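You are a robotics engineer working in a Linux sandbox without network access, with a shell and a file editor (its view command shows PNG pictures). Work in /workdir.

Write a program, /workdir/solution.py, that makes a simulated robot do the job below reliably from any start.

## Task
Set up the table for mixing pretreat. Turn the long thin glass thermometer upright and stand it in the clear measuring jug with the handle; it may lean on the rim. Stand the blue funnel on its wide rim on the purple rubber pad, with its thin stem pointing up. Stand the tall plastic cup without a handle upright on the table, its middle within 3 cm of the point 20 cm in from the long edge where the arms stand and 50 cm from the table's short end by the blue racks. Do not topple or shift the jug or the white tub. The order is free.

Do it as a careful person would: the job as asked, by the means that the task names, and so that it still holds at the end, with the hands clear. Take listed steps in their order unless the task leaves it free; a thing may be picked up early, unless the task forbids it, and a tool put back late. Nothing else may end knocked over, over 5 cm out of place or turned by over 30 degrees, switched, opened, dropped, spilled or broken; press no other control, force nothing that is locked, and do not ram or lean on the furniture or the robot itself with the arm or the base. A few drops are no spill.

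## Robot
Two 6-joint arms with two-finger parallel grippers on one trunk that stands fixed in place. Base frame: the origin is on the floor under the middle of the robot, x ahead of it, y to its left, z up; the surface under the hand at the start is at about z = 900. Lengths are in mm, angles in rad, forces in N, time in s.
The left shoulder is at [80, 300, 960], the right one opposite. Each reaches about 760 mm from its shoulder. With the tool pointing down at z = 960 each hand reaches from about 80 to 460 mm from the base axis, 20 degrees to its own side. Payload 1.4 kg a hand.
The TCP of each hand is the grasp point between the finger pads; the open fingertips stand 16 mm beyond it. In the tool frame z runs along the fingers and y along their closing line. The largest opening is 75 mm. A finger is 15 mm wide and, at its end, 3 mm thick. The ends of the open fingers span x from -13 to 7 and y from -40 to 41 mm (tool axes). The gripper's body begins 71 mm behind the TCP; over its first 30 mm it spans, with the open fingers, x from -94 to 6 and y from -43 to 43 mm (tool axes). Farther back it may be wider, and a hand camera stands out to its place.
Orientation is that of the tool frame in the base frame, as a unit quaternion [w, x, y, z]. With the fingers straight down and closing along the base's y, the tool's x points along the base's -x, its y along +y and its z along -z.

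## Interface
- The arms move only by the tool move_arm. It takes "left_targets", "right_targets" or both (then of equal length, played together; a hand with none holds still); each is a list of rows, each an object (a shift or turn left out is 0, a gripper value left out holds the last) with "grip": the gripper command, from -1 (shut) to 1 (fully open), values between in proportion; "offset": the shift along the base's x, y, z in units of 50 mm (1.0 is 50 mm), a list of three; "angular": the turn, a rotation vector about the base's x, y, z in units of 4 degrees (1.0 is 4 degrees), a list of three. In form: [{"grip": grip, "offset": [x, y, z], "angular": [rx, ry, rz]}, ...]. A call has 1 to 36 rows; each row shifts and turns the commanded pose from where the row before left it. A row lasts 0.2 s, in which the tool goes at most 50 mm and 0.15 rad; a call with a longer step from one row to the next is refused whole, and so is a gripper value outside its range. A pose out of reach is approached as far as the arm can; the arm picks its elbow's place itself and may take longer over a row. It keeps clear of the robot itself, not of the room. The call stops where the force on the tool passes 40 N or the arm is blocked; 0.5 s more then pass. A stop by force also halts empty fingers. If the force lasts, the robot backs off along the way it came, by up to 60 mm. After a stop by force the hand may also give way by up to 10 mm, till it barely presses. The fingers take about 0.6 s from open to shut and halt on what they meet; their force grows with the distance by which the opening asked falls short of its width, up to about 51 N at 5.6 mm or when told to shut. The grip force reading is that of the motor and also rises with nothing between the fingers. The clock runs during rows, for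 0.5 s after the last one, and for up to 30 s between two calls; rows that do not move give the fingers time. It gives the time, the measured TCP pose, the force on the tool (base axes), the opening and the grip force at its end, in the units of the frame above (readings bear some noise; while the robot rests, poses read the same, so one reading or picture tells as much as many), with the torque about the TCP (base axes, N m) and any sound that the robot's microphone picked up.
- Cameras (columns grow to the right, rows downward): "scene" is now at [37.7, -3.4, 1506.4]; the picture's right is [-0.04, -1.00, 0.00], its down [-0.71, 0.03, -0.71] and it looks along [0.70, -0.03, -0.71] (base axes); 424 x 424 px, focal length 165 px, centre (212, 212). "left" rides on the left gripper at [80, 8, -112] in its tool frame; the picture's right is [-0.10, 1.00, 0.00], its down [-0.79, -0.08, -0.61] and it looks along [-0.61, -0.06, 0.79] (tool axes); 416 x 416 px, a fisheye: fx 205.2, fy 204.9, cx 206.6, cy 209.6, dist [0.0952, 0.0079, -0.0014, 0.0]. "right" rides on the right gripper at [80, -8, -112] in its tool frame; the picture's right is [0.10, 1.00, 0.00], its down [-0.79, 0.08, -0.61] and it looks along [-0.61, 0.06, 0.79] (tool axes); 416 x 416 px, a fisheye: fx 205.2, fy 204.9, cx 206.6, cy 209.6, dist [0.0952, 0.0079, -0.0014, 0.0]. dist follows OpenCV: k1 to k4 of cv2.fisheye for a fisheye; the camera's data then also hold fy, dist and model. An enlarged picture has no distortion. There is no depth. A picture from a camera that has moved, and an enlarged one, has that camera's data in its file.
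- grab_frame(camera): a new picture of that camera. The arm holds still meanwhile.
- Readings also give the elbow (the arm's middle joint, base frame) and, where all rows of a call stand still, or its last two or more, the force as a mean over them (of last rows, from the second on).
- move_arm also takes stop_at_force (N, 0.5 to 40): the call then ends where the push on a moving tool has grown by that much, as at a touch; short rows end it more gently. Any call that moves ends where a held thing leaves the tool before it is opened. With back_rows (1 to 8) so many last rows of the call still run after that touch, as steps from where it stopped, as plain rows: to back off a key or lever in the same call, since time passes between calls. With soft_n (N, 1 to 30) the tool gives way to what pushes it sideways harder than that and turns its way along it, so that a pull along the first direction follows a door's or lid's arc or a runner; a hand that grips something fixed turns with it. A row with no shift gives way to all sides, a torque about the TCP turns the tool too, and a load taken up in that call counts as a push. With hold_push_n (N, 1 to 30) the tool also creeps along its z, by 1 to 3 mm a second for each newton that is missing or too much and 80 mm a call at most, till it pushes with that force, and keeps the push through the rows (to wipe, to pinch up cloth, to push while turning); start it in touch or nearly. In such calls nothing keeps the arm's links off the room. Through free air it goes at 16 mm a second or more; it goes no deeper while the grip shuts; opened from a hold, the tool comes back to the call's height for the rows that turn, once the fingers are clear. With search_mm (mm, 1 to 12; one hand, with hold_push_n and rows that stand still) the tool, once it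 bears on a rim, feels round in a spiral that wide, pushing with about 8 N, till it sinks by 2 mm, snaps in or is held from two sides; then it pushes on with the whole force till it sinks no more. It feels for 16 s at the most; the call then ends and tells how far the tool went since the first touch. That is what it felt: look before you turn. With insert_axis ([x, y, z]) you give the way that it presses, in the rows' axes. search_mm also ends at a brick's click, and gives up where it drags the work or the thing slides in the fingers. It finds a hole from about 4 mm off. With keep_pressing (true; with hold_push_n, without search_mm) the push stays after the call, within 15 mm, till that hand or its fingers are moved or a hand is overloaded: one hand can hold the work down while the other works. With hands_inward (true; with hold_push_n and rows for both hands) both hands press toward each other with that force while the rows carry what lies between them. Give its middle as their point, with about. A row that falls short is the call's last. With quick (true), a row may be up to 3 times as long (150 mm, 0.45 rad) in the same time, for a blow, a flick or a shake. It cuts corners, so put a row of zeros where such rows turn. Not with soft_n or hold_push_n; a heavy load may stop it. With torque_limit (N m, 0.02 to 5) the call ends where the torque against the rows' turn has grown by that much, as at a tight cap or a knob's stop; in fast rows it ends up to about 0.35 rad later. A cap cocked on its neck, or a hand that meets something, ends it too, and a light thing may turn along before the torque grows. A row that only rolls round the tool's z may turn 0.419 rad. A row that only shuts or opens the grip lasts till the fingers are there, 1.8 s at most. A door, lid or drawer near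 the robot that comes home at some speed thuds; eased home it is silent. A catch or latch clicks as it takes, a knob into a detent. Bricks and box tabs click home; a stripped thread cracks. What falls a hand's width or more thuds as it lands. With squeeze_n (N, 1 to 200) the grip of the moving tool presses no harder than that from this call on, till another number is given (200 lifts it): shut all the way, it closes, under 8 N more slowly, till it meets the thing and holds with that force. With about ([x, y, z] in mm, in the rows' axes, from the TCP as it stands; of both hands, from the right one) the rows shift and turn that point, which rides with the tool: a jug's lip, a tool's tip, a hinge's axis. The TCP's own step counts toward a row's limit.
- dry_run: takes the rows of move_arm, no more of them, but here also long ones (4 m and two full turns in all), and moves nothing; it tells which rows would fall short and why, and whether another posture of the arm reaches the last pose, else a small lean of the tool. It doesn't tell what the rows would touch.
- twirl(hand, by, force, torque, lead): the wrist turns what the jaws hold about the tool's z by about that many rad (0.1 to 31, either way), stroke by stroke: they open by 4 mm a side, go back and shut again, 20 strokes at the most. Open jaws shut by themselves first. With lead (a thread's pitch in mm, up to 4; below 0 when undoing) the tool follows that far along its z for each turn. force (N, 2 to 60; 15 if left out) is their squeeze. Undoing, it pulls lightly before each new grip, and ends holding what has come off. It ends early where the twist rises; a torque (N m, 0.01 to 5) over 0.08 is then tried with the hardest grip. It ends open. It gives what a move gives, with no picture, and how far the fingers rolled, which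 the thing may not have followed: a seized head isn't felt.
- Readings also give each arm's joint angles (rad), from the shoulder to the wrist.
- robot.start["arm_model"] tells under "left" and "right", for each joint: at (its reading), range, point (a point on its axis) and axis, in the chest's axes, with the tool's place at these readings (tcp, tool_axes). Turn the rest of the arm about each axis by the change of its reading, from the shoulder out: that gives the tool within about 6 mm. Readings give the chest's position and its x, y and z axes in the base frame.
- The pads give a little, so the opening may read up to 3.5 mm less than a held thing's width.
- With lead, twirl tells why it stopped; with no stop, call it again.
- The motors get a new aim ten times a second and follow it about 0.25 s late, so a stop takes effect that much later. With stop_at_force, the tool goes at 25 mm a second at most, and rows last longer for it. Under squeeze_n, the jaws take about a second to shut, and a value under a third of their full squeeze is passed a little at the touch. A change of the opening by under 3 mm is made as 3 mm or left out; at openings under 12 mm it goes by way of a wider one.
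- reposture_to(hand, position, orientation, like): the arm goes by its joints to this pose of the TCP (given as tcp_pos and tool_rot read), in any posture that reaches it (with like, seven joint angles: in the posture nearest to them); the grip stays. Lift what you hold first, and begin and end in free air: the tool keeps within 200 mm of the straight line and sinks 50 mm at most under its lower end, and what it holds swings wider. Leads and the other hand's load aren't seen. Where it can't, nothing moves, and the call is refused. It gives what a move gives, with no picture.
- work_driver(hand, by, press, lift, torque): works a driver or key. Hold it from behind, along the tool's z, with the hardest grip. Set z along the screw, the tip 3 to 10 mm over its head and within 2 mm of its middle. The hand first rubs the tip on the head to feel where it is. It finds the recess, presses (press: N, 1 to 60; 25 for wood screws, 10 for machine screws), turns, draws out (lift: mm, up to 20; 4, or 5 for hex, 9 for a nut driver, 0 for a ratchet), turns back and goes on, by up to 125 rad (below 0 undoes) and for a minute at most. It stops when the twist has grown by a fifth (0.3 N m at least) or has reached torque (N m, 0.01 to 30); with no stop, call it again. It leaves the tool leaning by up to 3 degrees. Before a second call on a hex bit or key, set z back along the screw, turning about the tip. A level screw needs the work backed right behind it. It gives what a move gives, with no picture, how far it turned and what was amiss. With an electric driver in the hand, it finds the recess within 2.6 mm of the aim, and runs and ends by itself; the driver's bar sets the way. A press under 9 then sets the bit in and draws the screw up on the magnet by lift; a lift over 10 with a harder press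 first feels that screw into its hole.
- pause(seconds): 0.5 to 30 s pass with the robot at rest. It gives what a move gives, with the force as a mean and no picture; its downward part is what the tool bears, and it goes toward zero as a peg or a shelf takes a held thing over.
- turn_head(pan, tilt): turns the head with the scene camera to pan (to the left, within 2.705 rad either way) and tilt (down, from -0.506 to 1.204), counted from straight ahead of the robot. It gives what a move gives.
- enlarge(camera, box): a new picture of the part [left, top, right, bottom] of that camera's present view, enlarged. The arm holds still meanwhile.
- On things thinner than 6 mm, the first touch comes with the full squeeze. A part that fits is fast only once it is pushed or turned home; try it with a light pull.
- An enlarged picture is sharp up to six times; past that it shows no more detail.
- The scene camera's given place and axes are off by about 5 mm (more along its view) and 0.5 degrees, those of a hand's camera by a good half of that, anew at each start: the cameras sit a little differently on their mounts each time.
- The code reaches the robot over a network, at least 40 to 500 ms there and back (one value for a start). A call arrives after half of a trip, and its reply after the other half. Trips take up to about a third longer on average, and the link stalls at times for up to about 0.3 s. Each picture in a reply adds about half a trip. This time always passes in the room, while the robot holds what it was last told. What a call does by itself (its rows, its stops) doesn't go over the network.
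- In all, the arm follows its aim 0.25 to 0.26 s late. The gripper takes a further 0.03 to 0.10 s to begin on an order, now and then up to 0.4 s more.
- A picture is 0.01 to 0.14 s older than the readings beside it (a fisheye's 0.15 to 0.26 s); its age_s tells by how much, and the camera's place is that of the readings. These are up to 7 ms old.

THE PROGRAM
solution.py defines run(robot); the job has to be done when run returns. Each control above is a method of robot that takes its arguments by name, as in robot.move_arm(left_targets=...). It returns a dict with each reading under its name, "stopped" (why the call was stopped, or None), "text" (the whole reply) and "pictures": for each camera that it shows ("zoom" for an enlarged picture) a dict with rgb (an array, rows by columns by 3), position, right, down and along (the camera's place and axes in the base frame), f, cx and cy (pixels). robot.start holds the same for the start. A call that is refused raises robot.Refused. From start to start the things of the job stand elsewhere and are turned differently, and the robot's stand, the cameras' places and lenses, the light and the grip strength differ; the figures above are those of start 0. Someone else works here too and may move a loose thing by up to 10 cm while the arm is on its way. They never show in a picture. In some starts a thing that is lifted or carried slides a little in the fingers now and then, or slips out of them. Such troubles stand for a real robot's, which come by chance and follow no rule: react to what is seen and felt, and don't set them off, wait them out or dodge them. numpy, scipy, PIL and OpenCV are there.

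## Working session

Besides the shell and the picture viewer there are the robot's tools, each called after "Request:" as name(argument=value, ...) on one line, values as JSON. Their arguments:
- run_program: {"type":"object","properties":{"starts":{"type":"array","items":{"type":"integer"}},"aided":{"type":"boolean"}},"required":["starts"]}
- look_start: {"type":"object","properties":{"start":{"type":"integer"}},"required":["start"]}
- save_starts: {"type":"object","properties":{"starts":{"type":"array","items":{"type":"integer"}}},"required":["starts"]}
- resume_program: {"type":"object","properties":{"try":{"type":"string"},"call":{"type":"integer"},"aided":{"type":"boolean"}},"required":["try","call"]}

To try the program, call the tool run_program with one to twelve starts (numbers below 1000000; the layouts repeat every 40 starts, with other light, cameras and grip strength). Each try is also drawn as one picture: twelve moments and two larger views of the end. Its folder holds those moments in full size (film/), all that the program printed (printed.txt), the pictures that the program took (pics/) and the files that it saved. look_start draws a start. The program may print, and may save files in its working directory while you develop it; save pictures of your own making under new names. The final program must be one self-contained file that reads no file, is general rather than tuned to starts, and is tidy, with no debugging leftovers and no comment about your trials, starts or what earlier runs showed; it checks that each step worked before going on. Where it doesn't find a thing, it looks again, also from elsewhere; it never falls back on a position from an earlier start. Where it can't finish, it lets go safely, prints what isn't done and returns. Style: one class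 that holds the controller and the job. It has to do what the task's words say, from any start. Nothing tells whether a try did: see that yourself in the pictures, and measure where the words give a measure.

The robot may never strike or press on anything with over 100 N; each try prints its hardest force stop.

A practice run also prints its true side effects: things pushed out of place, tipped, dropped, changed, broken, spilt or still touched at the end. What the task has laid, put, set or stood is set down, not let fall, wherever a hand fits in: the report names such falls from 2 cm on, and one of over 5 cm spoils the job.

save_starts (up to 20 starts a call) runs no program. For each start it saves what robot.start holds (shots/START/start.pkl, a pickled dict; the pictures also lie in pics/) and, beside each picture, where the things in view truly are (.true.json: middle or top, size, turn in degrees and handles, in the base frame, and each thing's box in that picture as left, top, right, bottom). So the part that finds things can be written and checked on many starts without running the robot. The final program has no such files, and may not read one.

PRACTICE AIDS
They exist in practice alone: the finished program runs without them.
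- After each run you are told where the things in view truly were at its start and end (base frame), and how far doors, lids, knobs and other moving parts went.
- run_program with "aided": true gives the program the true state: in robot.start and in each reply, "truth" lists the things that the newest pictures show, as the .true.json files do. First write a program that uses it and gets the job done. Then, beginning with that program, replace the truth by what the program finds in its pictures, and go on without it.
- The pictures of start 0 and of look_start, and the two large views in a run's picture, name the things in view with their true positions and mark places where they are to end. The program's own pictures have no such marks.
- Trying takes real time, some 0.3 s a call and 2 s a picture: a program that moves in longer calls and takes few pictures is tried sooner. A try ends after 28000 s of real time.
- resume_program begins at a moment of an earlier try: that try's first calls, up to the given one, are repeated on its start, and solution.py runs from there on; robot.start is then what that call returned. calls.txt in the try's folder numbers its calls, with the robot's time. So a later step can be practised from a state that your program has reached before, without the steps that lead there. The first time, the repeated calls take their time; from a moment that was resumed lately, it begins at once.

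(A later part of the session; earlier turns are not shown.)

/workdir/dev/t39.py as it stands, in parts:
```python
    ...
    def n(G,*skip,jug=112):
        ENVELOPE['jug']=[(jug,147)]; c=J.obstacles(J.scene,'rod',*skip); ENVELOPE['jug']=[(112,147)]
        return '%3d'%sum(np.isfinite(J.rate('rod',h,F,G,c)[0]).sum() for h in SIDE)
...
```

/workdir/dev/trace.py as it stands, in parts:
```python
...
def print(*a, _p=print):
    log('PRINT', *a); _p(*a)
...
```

View /workdir/dev/vend.png

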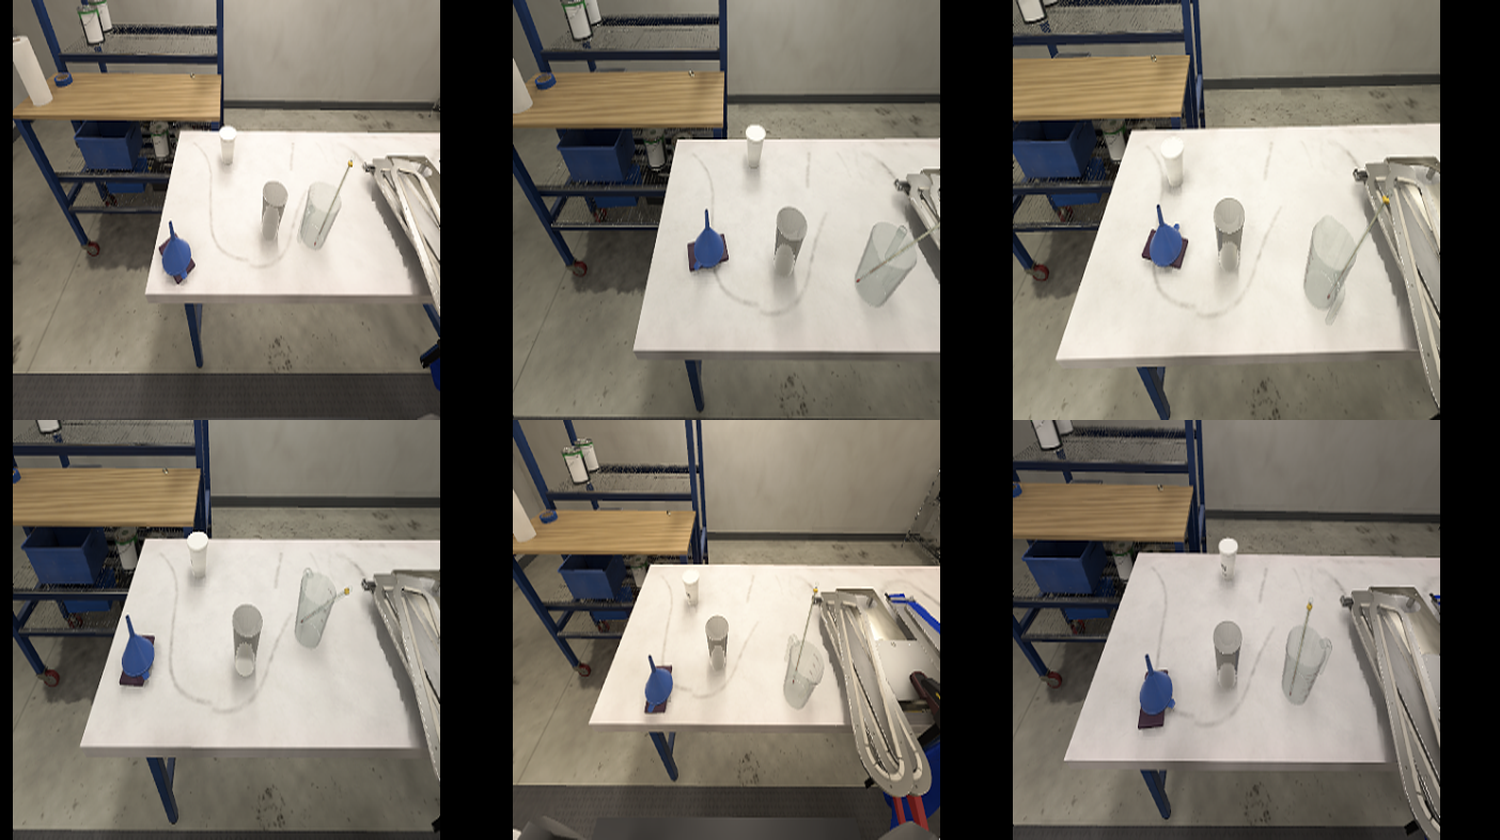

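Request:
run_program(starts=[6048,6049,6050,6051,6052,6053,6054,6055,6056,6057,6058,6059])

```text
start 6048: the program ran to its end; ended at 251 s after 125 calls; force stops 0; side effects: none; picture: runs/069_start6048/film.png
truly, at the start (base frame, mm): lab thermometer middle [436.0, 44.0, 905.0], turned -96.0 degrees; measuring jug middle [476.0, -279.0, 972.0], turned 24.0 degrees; funnel middle [592.0, 67.0, 962.0], turned -132.0 degrees; rubber pad middle [468.0, 299.0, 906.0], turned -88.0 degrees; plastic cup middle [691.0, 306.0, 970.0], turned -5.0 degrees; white table far end top [680.0, -20.0, 900.0], turned 0.0 degrees; white ink tub middle [826.0, 200.0, 954.0], turned 177.0 degrees; sleeve hoop middle [427.0, -604.0, 989.0], turned -16.0 degrees; sleeve hoop middle [443.0, -610.0, 974.0], turned 0.0 degrees; bar clamp middle [322.0, -804.0, 791.0], turned 0.0 degrees; sleeve platen middle [473.0, -809.0, 941.0], turned 0.0 degrees
truly, at the end (base frame, mm): lab thermometer middle [427.0, -247.0, 1053.0], turned 135.0 degrees; measuring jug middle [476.0, -279.0, 972.0], turned 24.0 degrees; funnel middle [467.0, 286.0, 974.0], turned -106.0 degrees; rubber pad middle [468.0, 299.0, 906.0], turned -88.0 degrees; plastic cup middle [505.0, -1.0, 970.0], turned -35.0 degrees; white table far end top [680.0, -20.0, 900.0], turned 0.0 degrees; white ink tub middle [826.0, 200.0, 954.0], turned 177.0 degrees; sleeve hoop middle [427.0, -604.0, 989.0], turned -16.0 degrees; bar clamp middle [322.0, -804.0, 791.0], turned 0.0 degrees; sleeve hoop middle [443.0, -610.0, 974.0], turned 0.0 degrees
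The table is set.

start 6049: the program ran to its end; ended at 349 s after 200 calls; force stops 0; side effects: none; picture: runs/069_start6049/film.png
truly, at the start (base frame, mm): lab thermometer middle [470.0, 1.0, 905.0], turned -102.0 degrees; measuring jug middle [481.0, -322.0, 972.0], turned -30.0 degrees; funnel middle [599.0, 7.0, 962.0], turned 96.0 degrees; rubber pad middle [501.0, 227.0, 906.0], turned 18.0 degrees; plastic cup middle [715.0, 173.0, 970.0], turned -13.0 degrees; white table far end top [730.0, -170.0, 900.0], turned 0.0 degrees; white ink tub middle [933.0, 44.0, 954.0], turned 141.0 degrees
truly, at the end (base frame, mm): lab thermometer middle [416.0, -320.0, 1053.0], turned -170.0 degrees; measuring jug middle [481.0, -322.0, 972.0], turned -29.0 degrees; funnel middle [495.0, 227.0, 974.0], turned 118.0 degrees; rubber pad middle [501.0, 227.0, 906.0], turned 18.0 degrees; plastic cup middle [565.0, -149.0, 970.0], turned -40.0 degrees; white table far end top [730.0, -170.0, 900.0], turned 0.0 degrees; white ink tub middle [933.0, 44.0, 954.0], turned 141.0 degrees
Moving the rod: the right arm stopped: stopped in row 11 (right hand): the held thing left the tool; the commanded pose is now the measured one
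Moving the rod: the right arm stopped: stopped in row 7 (right hand): the held thing left the tool; the commanded pose is now the measured one
The table is set.

start 6050: the program ran to its end; ended at 710 s after 503 calls; force stops 0; side effects: plastic cup tipped; picture: runs/069_start6050/film.png
truly, at the start (base frame, mm): lab thermometer middle [523.0, -5.0, 905.0], turned -102.0 degrees; measuring jug middle [549.0, -348.0, 972.0], turned 50.0 degrees; funnel middle [680.0, 41.0, 962.0], turned -13.0 degrees; rubber pad middle [542.0, 270.0, 906.0], turned 46.0 degrees; plastic cup middle [697.0, 187.0, 970.0], turned -107.0 degrees; white table far end top [830.0, -70.0, 900.0], turned 0.0 degrees; white ink tub middle [955.0, 176.0, 954.0], turned 102.0 degrees
truly, at the end (base frame, mm): lab thermometer middle [523.0, -397.0, 1027.0], turned -103.0 degrees; measuring jug middle [549.0, -348.0, 972.0], turned 51.0 degrees; funnel middle [548.0, 263.0, 974.0], turned 7.0 degrees; rubber pad middle [542.0, 270.0, 906.0], turned 46.0 degrees; plastic cup middle [730.0, -177.0, 941.0], turned 32.0 degrees; white table far end top [830.0, -70.0, 900.0], turned 0.0 degrees; white ink tub middle [955.0, 176.0, 954.0], turned 102.0 degrees
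Moving the rod: the thermometer has swung round in the fingers
While backing out: the right arm stopped: stopped in row 12 (right hand): the held thing left the tool; the commanded pose is now the measured one
Moving the cup: the right hand does not see the cup where it was
Moving the cup: the right hand does not see the cup where it was
Moving the cup: the right hand does not see the cup where it was
Moving the cup: the right hand does not see the cup where it was
Moving the cup: the right hand does not see the cup where it was
Moving the cup: the right hand does not see the cup where it was
Moving the cup: the right hand does not see the cup where it was
Moving the cup: the right hand does not see the cup where it was
Moving the cup: the right hand does not see the cup where it was
Moving the cup: the right hand does not see the cup where it was
Moving the cup: the right hand does not see the cup where it was
Not done: the cup does not stand on its spot

start 6051: the program ran to its end; ended at 268 s after 160 calls; force stops 0; side effects: none; picture: runs/069_start6051/film.png
truly, at the start (base frame, mm): lab thermometer middle [431.0, 5.0, 905.0], turned 88.0 degrees; measuring jug middle [377.0, -337.0, 972.0], turned 18.0 degrees; funnel middle [597.0, -20.0, 962.0], turned 96.0 degrees; rubber pad middle [397.0, 258.0, 906.0], turned 79.0 degrees; plastic cup middle [643.0, 285.0, 970.0], turned -94.0 degrees; white table far end top [680.0, -20.0, 900.0], turned 0.0 degrees; white ink tub middle [687.0, 140.0, 954.0], turned 62.0 degrees; sleeve hoop middle [427.0, -604.0, 989.0], turned -16.0 degrees; sleeve hoop middle [443.0, -610.0, 974.0], turned 0.0 degrees; bar clamp middle [322.0, -804.0, 791.0], turned 0.0 degrees; sleeve platen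 middle [473.0, -809.0, 941.0], turned 0.0 degrees
truly, at the end (base frame, mm): lab thermometer middle [325.0, -379.0, 1053.0], turned -132.0 degrees; measuring jug middle [377.0, -337.0, 972.0], turned 18.0 degrees; funnel middle [390.0, 263.0, 974.0], turned 123.0 degrees; rubber pad middle [397.0, 258.0, 906.0], turned 79.0 degrees; plastic cup middle [497.0, -13.0, 970.0], turned -139.0 degrees; white table far end top [680.0, -20.0, 900.0], turned 0.0 degrees; white ink tub middle [687.0, 140.0, 954.0], turned 62.0 degrees; sleeve hoop middle [427.0, -604.0, 989.0], turned -16.0 degrees; bar clamp middle [322.0, -804.0, 791.0], turned 0.0 degrees; sleeve hoop middle [443.0, -610.0, 974.0], turned 0.0 degrees
truly, parts that move: second cuff lock turns from 0 (shut) to 100 (open) degrees: -1 at the start, -1 to -1 on the way, -1 at the end
Moving the cup: the left hand does not see the cup where it was
The table is set.

start 6052: the program ran to its end; ended at 268 s after 135 calls; force stops 0; side effects: none; picture: runs/069_start6052/film.png
truly, at the start (base frame, mm): lab thermometer middle [422.0, -136.0, 905.0], turned -40.0 degrees; measuring jug middle [415.0, -332.0, 972.0], turned -178.0 degrees; funnel middle [721.0, -90.0, 962.0], turned -22.0 degrees; rubber pad middle [381.0, 121.0, 906.0], turned 3.0 degrees; plastic cup middle [620.0, 261.0, 970.0], turned -94.0 degrees; white table far end top [680.0, -20.0, 900.0], turned 0.0 degrees; white ink tub middle [815.0, 134.0, 954.0], turned -163.0 degrees; sleeve hoop middle [427.0, -604.0, 989.0], turned -16.0 degrees; sleeve hoop middle [443.0, -610.0, 974.0], turned 0.0 degrees; bar clamp middle [322.0, -804.0, 791.0], turned 0.0 degrees; sleeve platen middle [473.0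, -809.0, 941.0], turned 0.0 degrees
truly, at the end (base frame, mm): lab thermometer middle [393.0, -369.0, 1053.0], turned -127.0 degrees; measuring jug middle [415.0, -332.0, 972.0], turned -178.0 degrees; funnel middle [387.0, 117.0, 974.0], turned 12.0 degrees; rubber pad middle [381.0, 121.0, 906.0], turned 3.0 degrees; plastic cup middle [495.0, -3.0, 970.0], turned -125.0 degrees; white ink tub middle [815.0, 134.0, 954.0], turned -163.0 degrees; sleeve hoop middle [427.0, -604.0, 989.0], turned -16.0 degrees; bar clamp middle [322.0, -804.0, 791.0], turned 0.0 degrees; sleeve hoop middle [443.0, -610.0, 974.0], turned 0.0 degrees
The table is set.

start 6053: the program ran to its end; ended at 257 s after 140 calls; force stops 0; side effects: none; picture: runs/069_start6053/film.png
truly, at the start (base frame, mm): lab thermometer middle [532.0, -48.0, 905.0], turned -99.0 degrees; measuring jug middle [392.0, -288.0, 972.0], turned -65.0 degrees; funnel middle [670.0, 63.0, 962.0], turned 118.0 degrees; rubber pad middle [469.0, 284.0, 906.0], turned -12.0 degrees; plastic cup middle [718.0, 253.0, 970.0], turned -66.0 degrees; white table far end top [680.0, -20.0, 900.0], turned 0.0 degrees; white ink tub middle [860.0, 177.0, 954.0], turned -11.0 degrees; sleeve hoop middle [427.0, -604.0, 989.0], turned -16.0 degrees; sleeve hoop middle [443.0, -610.0, 974.0], turned 0.0 degrees; bar clamp middle [322.0, -804.0, 791.0], turned 0.0 degrees; sleeve platen middle [473.0, -809.0, 941.0], turned 0.0 degrees; clamp jaw middle [259.0, -804.0, 774.0], slid to 0.5 (shut 0.0, open -105.0)
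truly, at the end (base frame, mm): lab thermometer middle [347.0, -236.0, 1053.0], turned 132.0 degrees; measuring jug middle [392.0, -288.0, 972.0], turned -65.0 degrees; funnel middle [459.0, 290.0, 974.0], turned 131.0 degrees; rubber pad middle [469.0, 284.0, 906.0], turned -12.0 degrees; plastic cup middle [503.0, -4.0, 970.0], turned -94.0 degrees; white ink tub middle [860.0, 177.0, 954.0], turned -11.0 degrees; sleeve hoop middle [427.0, -604.0, 989.0], turned -16.0 degrees; bar clamp middle [322.0, -804.0, 791.0], turned 0.0 degrees; sleeve hoop middle [443.0, -610.0, 974.0], turned 0.0 degrees
truly, parts that move: clamp jaw slides from 0 (shut) to -105 (open) mm: 0.5 at the start, 0.5 to 0.5 on the way, 0.5 at the end
The table is set.

start 6054: the program ran to its end; ended at 296 s after 175 calls; force stops 0; side effects: none; picture: runs/069_start6054/film.png
truly, at the start (base frame, mm): lab thermometer middle [345.0, -148.0, 905.0], turned -109.0 degrees; measuring jug middle [491.0, -447.0, 972.0], turned 162.0 degrees; funnel middle [729.0, -138.0, 962.0], turned -30.0 degrees; rubber pad middle [476.0, 43.0, 906.0], turned 86.0 degrees; plastic cup middle [684.0, 185.0, 970.0], turned -180.0 degrees; white table far end top [680.0, -120.0, 900.0], turned 0.0 degrees; white ink tub middle [838.0, 19.0, 954.0], turned -173.0 degrees; sleeve hoop middle [427.0, -704.0, 989.0], turned -16.0 degrees; sleeve hoop middle [443.0, -710.0, 974.0], turned 0.0 degrees
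truly, at the end (base frame, mm): lab thermometer middle [467.0, -416.0, 1053.0], turned 137.0 degrees; measuring jug middle [491.0, -447.0, 972.0], turned 162.0 degrees; funnel middle [483.0, 44.0, 974.0], turned -5.0 degrees; rubber pad middle [476.0, 43.0, 906.0], turned 86.0 degrees; plastic cup middle [501.0, -101.0, 970.0], turned 154.0 degrees; white table far end top [680.0, -120.0, 900.0], turned 0.0 degrees; white ink tub middle [838.0, 19.0, 954.0], turned -173.0 degrees; sleeve hoop middle [427.0, -704.0, 989.0], turned -16.0 degrees; sleeve hoop middle [443.0, -710.0, 974.0], turned 0.0 degrees
truly, parts that move: second cuff lock turns from 0 (shut) to 100 (open) degrees: -1 at the start, -1 to -1 on the way, -1 at the end
Moving the rod: the thermometer does not come over the middle of the jug
Moving the rod: the right hand does not see the rod where it was
The table is set.

start 6055: the program ran to its end; ended at 385 s after 184 calls; force stops 0; side effects: none; picture: runs/069_start6055/film.png
truly, at the start (base frame, mm): lab thermometer middle [469.0, 17.0, 905.0], turned -121.0 degrees; measuring jug middle [655.0, -335.0, 972.0], turned 70.0 degrees; funnel middle [788.0, -82.0, 962.0], turned 58.0 degrees; rubber pad middle [579.0, 265.0, 906.0], turned 39.0 degrees; plastic cup middle [746.0, 116.0, 970.0], turned 175.0 degrees; white table far end top [680.0, -120.0, 900.0], turned 0.0 degrees; white ink tub middle [1025.0, -9.0, 954.0], turned 68.0 degrees; sleeve hoop middle [427.0, -704.0, 989.0], turned -16.0 degrees; sleeve hoop middle [443.0, -710.0, 974.0], turned 0.0 degrees
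truly, at the end (base frame, mm): lab thermometer middle [598.0, -348.0, 1053.0], turned -179.0 degrees; measuring jug middle [655.0, -335.0, 972.0], turned 70.0 degrees; funnel middle [576.0, 276.0, 974.0], turned 96.0 degrees; rubber pad middle [579.0, 265.0, 906.0], turned 39.0 degrees; plastic cup middle [504.0, -106.0, 970.0], turned 86.0 degrees; white table far end top [680.0, -120.0, 900.0], turned 0.0 degrees; white ink tub middle [1025.0, -9.0, 954.0], turned 68.0 degrees; sleeve hoop middle [427.0, -704.0, 989.0], turned -16.0 degrees; sleeve hoop middle [443.0, -710.0, 974.0], turned 0.0 degrees
truly, parts that move: second cuff lock turns from 0 (shut) to 100 (open) degrees: -1 at the start, -1 to -1 on the way, -1 at the end
Moving the rod: the right hand does not see the rod where it was
The table is set.

start 6056: the program ran to its end; ended at 459 s after 237 calls; force stops 0; side effects: none; picture: runs/069_start6056/film.png
truly, at the start (base frame, mm): lab thermometer middle [464.0, -49.0, 905.0], turned -117.0 degrees; measuring jug middle [450.0, -296.0, 972.0], turned -180.0 degrees; funnel middle [653.0, 25.0, 962.0], turned -43.0 degrees; rubber pad middle [605.0, 318.0, 906.0], turned -25.0 degrees; plastic cup middle [797.0, 249.0, 970.0], turned 58.0 degrees; white table far end top [730.0, 30.0, 900.0], turned 0.0 degrees; white ink tub middle [869.0, 26.0, 954.0], turned 74.0 degrees; sleeve hoop middle [477.0, -554.0, 989.0], turned -16.0 degrees; sleeve hoop middle [493.0, -560.0, 974.0], turned 0.0 degrees; bar clamp middle [372.0, -754.0, 791.0], turned 0.0 degrees; clamp jaw middle [309.0, -754.0, 774.0], slid to 0.5 (shut 0.0, open -105.0); clamp trigger middle [237.0, -754.0, 691.0], turned to -0.0 degrees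 (shut 0.0, open 24.0); sleeve platen middle [523.0, -759.0, 941.0], turned 0.0 degrees
truly, at the end (base frame, mm): lab thermometer middle [414.0, -297.0, 1054.0], turned -170.0 degrees; measuring jug middle [450.0, -296.0, 972.0], turned -180.0 degrees; funnel middle [614.0, 306.0, 974.0], turned -18.0 degrees; rubber pad middle [605.0, 318.0, 906.0], turned -25.0 degrees; plastic cup middle [555.0, 44.0, 970.0], turned -28.0 degrees; white table far end top [730.0, 30.0, 900.0], turned 0.0 degrees; white ink tub middle [869.0, 26.0, 954.0], turned 74.0 degrees; bar clamp middle [372.0, -754.0, 791.0], turned 0.0 degrees
truly, parts that move: clamp jaw slides from 0 (shut) to -105 (open) mm: 0.5 at the start, 0.5 to 0.5 on the way, 0.5 at the end; clamp trigger turns from 0 (shut) to 24 (open) degrees: -0 at the start, -0 to -0 on the way, -0 at the end
Moving the rod: the right arm stopped: stopped in row 7 (right hand): the held thing left the tool; the commanded pose is now the measured one
The table is set.

start 6057: the program ran to its end; ended at 391 s after 193 calls; force stops 0; side effects: none; picture: runs/069_start6057/film.png
truly, at the start (base frame, mm): lab thermometer middle [507.0, -211.0, 905.0], turned 78.0 degrees; measuring jug middle [693.0, -313.0, 972.0], turned 112.0 degrees; funnel middle [710.0, -85.0, 962.0], turned 41.0 degrees; rubber pad middle [640.0, 201.0, 906.0], turned -94.0 degrees; plastic cup middle [797.0, 100.0, 970.0], turned 0.0 degrees; white table far end top [730.0, -170.0, 900.0], turned 0.0 degrees; white ink tub middle [1040.0, -100.0, 954.0], turned -23.0 degrees
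truly, at the end (base frame, mm): lab thermometer middle [647.0, -329.0, 1053.0], turned 175.0 degrees; measuring jug middle [693.0, -313.0, 972.0], turned 113.0 degrees; funnel middle [647.0, 205.0, 974.0], turned 65.0 degrees; rubber pad middle [640.0, 201.0, 906.0], turned -94.0 degrees; plastic cup middle [558.0, -154.0, 970.0], turned -42.0 degrees; white table far end top [730.0, -170.0, 900.0], turned 0.0 degrees; white ink tub middle [1040.0, -100.0, 954.0], turned -23.0 degrees
The table is set.

start 6058: the program ran to its end; ended at 276 s after 164 calls; force stops 0; side effects: none; picture: runs/069_start6058/film.png
truly, at the start (base frame, mm): lab thermometer middle [420.0, -6.0, 905.0], turned 32.0 degrees; measuring jug middle [437.0, -333.0, 972.0], turned 174.0 degrees; funnel middle [667.0, -29.0, 962.0], turned 85.0 degrees; rubber pad middle [436.0, 292.0, 906.0], turned 65.0 degrees; plastic cup middle [628.0, 327.0, 970.0], turned 3.0 degrees; white ink tub middle [729.0, 126.0, 954.0], turned 112.0 degrees; sleeve hoop middle [427.0, -604.0, 989.0], turned -16.0 degrees; sleeve hoop middle [443.0, -610.0, 974.0], turned 0.0 degrees; bar clamp middle [322.0, -804.0, 791.0], turned 0.0 degrees; sleeve platen middle [473.0, -809.0, 941.0], turned 0.0 degrees; clamp jaw middle [259.0, -804.0, 774.0], slid to 0.5 (shut 0.0, open -105.0)
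truly, at the end (base frame, mm): lab thermometer middle [413.0, -369.0, 1053.0], turned -143.0 degrees; measuring jug middle [437.0, -333.0, 972.0], turned 174.0 degrees; funnel middle [432.0, 296.0, 974.0], turned 115.0 degrees; rubber pad middle [436.0, 292.0, 906.0], turned 65.0 degrees; plastic cup middle [507.0, -4.0, 970.0], turned -37.0 degrees; white table far end top [680.0, -20.0, 900.0], turned 0.0 degrees; white ink tub middle [729.0, 126.0, 954.0], turned 112.0 degrees; sleeve hoop middle [427.0, -604.0, 989.0], turned -16.0 degrees; bar clamp middle [322.0, -804.0, 791.0], turned 0.0 degrees; sleeve hoop middle [443.0, -610.0, 974.0], turned 0.0 degrees
truly, parts that move: clamp jaw slides from 0 (shut) to -105 (open) mm: 0.5 at the start, 0.5 to 0.5 on the way, 0.5 at the end; second cuff lock turns from 0 (shut) to 100 (open) degrees: -1 at the start, -1 to -1 on the way, -1 at the end
Moving the rod: the left arm stopped: stopped in row 6 (left hand): the held thing left the tool; the commanded pose is now the measured one
The table is set.

start 6059: the program ran to its end; ended at 446 s after 223 calls; force stops 0; side effects: none; picture: runs/069_start6059/film.png
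truly, at the start (base frame, mm): lab thermometer middle [474.0, -21.0, 905.0], turned 128.0 degrees; measuring jug middle [509.0, -260.0, 972.0], turned -157.0 degrees; funnel middle [705.0, -36.0, 962.0], turned 38.0 degrees; rubber pad middle [527.0, 326.0, 906.0], turned -84.0 degrees; plastic cup middle [780.0, 225.0, 970.0], turned 175.0 degrees; white table far end top [780.0, -20.0, 900.0], turned 0.0 degrees; white ink tub middle [937.0, 76.0, 954.0], turned 176.0 degrees; sleeve hoop middle [527.0, -604.0, 989.0], turned -16.0 degrees; sleeve hoop middle [543.0, -610.0, 974.0], turned 0.0 degrees
truly, at the end (base frame, mm): lab thermometer middle [485.0, -217.0, 1053.0], turned 125.0 degrees; measuring jug middle [509.0, -260.0, 972.0], turned -157.0 degrees; funnel middle [521.0, 334.0, 974.0], turned 113.0 degrees; rubber pad middle [527.0, 326.0, 906.0], turned -84.0 degrees; plastic cup middle [597.0, 8.0, 970.0], turned -132.0 degrees; white table far end top [780.0, -20.0, 900.0], turned 0.0 degrees; white ink tub middle [937.0, 76.0, 954.0], turned 176.0 degrees
Drawing the cup nearer: the left hand does not see the cup where it was
Moving the rod: there is no free place for it
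The table is set.
```

```bash
cd /workdir && python3 - <<'EOF'
import ast,re
src=open('solution.py').read(); t=ast.parse(src)
print('classes',[n.name for n in t.body if isinstance(n,ast.ClassDef)],'funcs',[n.name for n in t.body if isinstance(n,ast.FunctionDef)],'lines',src.count('\n'))
cls=[n for n in t.body if isinstance(n,ast.ClassDef)][0]
print('unused methods',[m.name for m in cls.body if isinstance(m,ast.FunctionDef) and not re.search(r'\.%s\b'%m.name,src) and m.name!='__init__'])
consts=[x.id for n in t.body if isinstance(n,ast.Assign) for tg in n.targets for x in ast.walk(tg) if isinstance(x,ast.Name)]
print('unused consts',[c for c in consts if len(re.findall(r'\b%s\b'%c,src))<2])
for k,l in enumerate(src.split('\n'),1):
    if re.search(r'open\(|pickle|truth|debug|TODO|trial|imwrite|\.save|print\(|sleep|start \d',l): print(k,l.strip())
EOF
```

```text
classes ['PretreatTable'] funcs ['run'] lines 1928
unused methods []
unused consts []
1844 print(f'While backing out: {trouble}')
1864 print(f'Moving the {name}: {trouble}')
1886 print(f'Drawing the {name} nearer: {trouble}')
1922 print(f'Giving up: {trouble}')
1924 print('Not done: ' + '; '.join(undone) if undone else 'The table is set.')
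```

```bash
cd /workdir; ls runs/069_start6050; cat runs/069_start6050/printed.txt; cat runs/069_start6050/calls.txt | cut -c1-220 | head -150
```

```text
calls.txt
film
film.png
pics
printed.txt
solution.py
Moving the rod: the thermometer has swung round in the fingers
While backing out: the right arm stopped: stopped in row 12 (right hand): the held thing left the tool; the commanded pose is now the measured one
Moving the cup: the right hand does not see the cup where it was
Moving the cup: the right hand does not see the cup where it was
Moving the cup: the right hand does not see the cup where it was
Moving the cup: the right hand does not see the cup where it was
Moving the cup: the right hand does not see the cup where it was
Moving the cup: the right hand does not see the cup where it was
Moving the cup: the right hand does not see the cup where it was
Moving the cup: the right hand does not see the cup where it was
Moving the cup: the right hand does not see the cup where it was
Moving the cup: the right hand does not see the cup where it was
Moving the cup: the right hand does not see the cup where it was
Not done: the cup does not stand on its spot
1 1.4 s move_arm
2 2.6 s move_arm
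3 9.0 s move_arm
4 9.8 s reposture_to
5 11.2 s move_arm
6 12.3 s move_arm
7 18.5 s move_arm
8 19.3 s reposture_to
9 20.5 s turn_head
10 20.6 s grab_frame
11 20.7 s enlarge
12 20.8 s enlarge
13 21.0 s enlarge
14 24.9 s move_arm
15 25.0 s grab_frame
16 29.5 s move_arm
17 30.2 s reposture_to
18 34.1 s move_arm
19 34.1 s grab_frame
20 38.5 s move_arm
21 39.3 s reposture_to
22 39.4 s enlarge
23 39.5 s enlarge
24 39.6 s enlarge
25 46.1 s move_arm
26 51.9 s move_arm
27 52.0 s grab_frame
28 54.6 s move_arm
29 54.6 s grab_frame
30 56.5 s move_arm
31 57.3 s move_arm
32 58.1 s move_arm
33 58.9 s move_arm
34 63.5 s move_arm
35 65.5 s move_arm
36 66.5 s move_arm
37 66.5 s grab_frame
38 70.1 s move_arm
39 70.2 s grab_frame
40 72.2 s move_arm
41 73.0 s move_arm
42 74.8 s move_arm
43 76.2 s move_arm
44 77.2 s move_arm
45 78.4 s move_arm
46 80.2 s move_arm
47 85.4 s move_arm
48 86.2 s reposture_to
49 86.2 s enlarge
50 86.4 s enlarge
51 86.5 s enlarge
52 90.7 s move_arm
53 96.1 s move_arm
54 96.2 s grab_frame
55 98.8 s move_arm
56 98.8 s grab_frame
57 100.7 s move_arm
58 101.5 s move_arm
59 104.7 s move_arm
60 107.1 s move_arm
61 107.2 s grab_frame
62 113.9 s move_arm
63 114.0 s grab_frame
64 115.8 s move_arm
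65 116.8 s move_arm
66 119.0 s move_arm
67 120.2 s move_arm
68 121.0 s move_arm
69 123.0 s move_arm
70 124.6 s move_arm
71 125.6 s move_arm
72 132.2 s move_arm
73 133.0 s reposture_to
74 133.1 s enlarge
75 133.2 s enlarge
76 133.4 s enlarge
77 137.1 s move_arm
78 145.0 s move_arm
79 145.8 s move_arm
80 145.9 s grab_frame
81 147.2 s move_arm
82 148.0 s move_arm
83 148.1 s grab_frame
84 149.7 s move_arm
85 150.4 s move_arm
86 150.5 s grab_frame
87 152.4 s move_arm
88 153.2 s move_arm
89 154.8 s move_arm
90 156.0 s move_arm
91 157.6 s move_arm
92 157.6 s grab_frame
93 161.5 s move_arm
94 163.5 s move_arm
95 164.3 s move_arm
96 173.2 s move_arm
97 174.6 s move_arm
98 174.7 s enlarge
99 174.8 s enlarge
100 175.0 s enlarge
101 175.1 s enlarge
102 184.4 s move_arm
103 187.6 s move_arm
104 191.0 s move_arm
105 191.8 s move_arm
106 193.0 s move_arm
107 194.8 s move_arm
108 195.6 s move_arm
109 203.4 s move_arm
110 204.8 s move_arm
111 205.6 s reposture_to
112 205.7 s enlarge
113 205.8 s enlarge
114 205.9 s enlarge
115 207.3 s enlarge
116 207.5 s enlarge
117 207.6 s enlarge
118 207.7 s enlarge
119 207.8 s enlarge
120 208.0 s enlarge
121 208.1 s enlarge
122 208.2 s enlarge
123 208.4 s enlarge
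124 208.5 s enlarge
125 212.7 s move_arm
126 212.8 s grab_frame
127 215.3 s move_arm
128 215.4 s grab_frame
129 218.1 s move_arm
130 218.2 s grab_frame
131 224.4 s move_arm
132 225.3 s reposture_to
133 228.3 s move_arm
134 233.8 s move_arm
135 233.8 s grab_frame
136 239.9 s move_arm
137 240.7 s reposture_to
138 240.8 s enlarge
139 240.9 s enlarge
140 241.1 s enlarge
141 242.5 s enlarge
142 242.6 s enlarge
143 242.7 s enlarge
144 242.8 s enlarge
145 243.0 s enlarge
146 243.1 s enlarge
147 243.2 s enlarge
148 243.3 s enlarge
149 243.5 s enlarge
150 243.6 s enlarge
```

```bash
cd /workdir; cmp solution.py clean_067.py && echo same; wc -l src/*.py; ls runs/069_start6050/film runs/069_start6050/pics | head -120
```

```text
same
   106 src/a_head.py
   172 src/b_optics.py
   241 src/c_find.py
   230 src/d_kin.py
   349 src/e_plan.py
   139 src/f_move.py
   315 src/g_look.py
   376 src/h_job.py
  1928 total
runs/069_start6050/film:
00_0s.png
01_29s.png
02_57s.png
03_96s.png
04_120s.png
05_161s.png
06_206s.png
07_263s.png
08_329s.png
09_456s.png
10_570s.png
11_710s.png

runs/069_start6050/pics:
000_left.json
000_left.png
000_right.json
000_right.png
000_scene.json
000_scene.png
012_scene.json
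012_scene.png
013_zoom.json
013_zoom.png
014_zoom.json
014_zoom.png
015_zoom.json
015_zoom.png
017_left.json
017_left.png
022_right.json
022_right.png
026_zoom.json
026_zoom.png
027_zoom.json
027_zoom.png
028_zoom.json
028_zoom.png
033_left.json
033_left.png
035_left.json
035_left.png
045_left.json
045_left.png
048_left.json
048_left.png
060_zoom.json
060_zoom.png
061_zoom.json
061_zoom.png
062_zoom.json
062_zoom.png
067_left.json
067_left.png
069_left.json
069_left.png
076_left.json
076_left.png
079_left.json
079_left.png
092_zoom.json
092_zoom.png
093_zoom.json
093_zoom.png
094_zoom.json
094_zoom.png
099_right.json
099_right.png
102_right.json
102_right.png
105_right.json
105_right.png
112_right.json
112_right.png
120_zoom.json
120_zoom.png
121_zoom.json
121_zoom.png
122_zoom.json
122_zoom.png
123_zoom.json
123_zoom.png
137_zoom.json
137_zoom.png
138_zoom.json
138_zoom.png
139_zoom.json
139_zoom.png
140_zoom.json
140_zoom.png
141_zoom.json
141_zoom.png
142_zoom.json
142_zoom.png
143_zoom.json
143_zoom.png
144_zoom.json
144_zoom.png
145_zoom.json
145_zoom.png
146_zoom.json
146_zoom.png
147_zoom.json
147_zoom.png
148_zoom.json
148_zoom.png
149_zoom.json
149_zoom.png
151_left.json
151_left.png
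153_left.json
153_left.png
156_left.json
156_left.png
162_right.json
162_right.png
165_zoom.json
165_zoom.png
166_zoom.json
```

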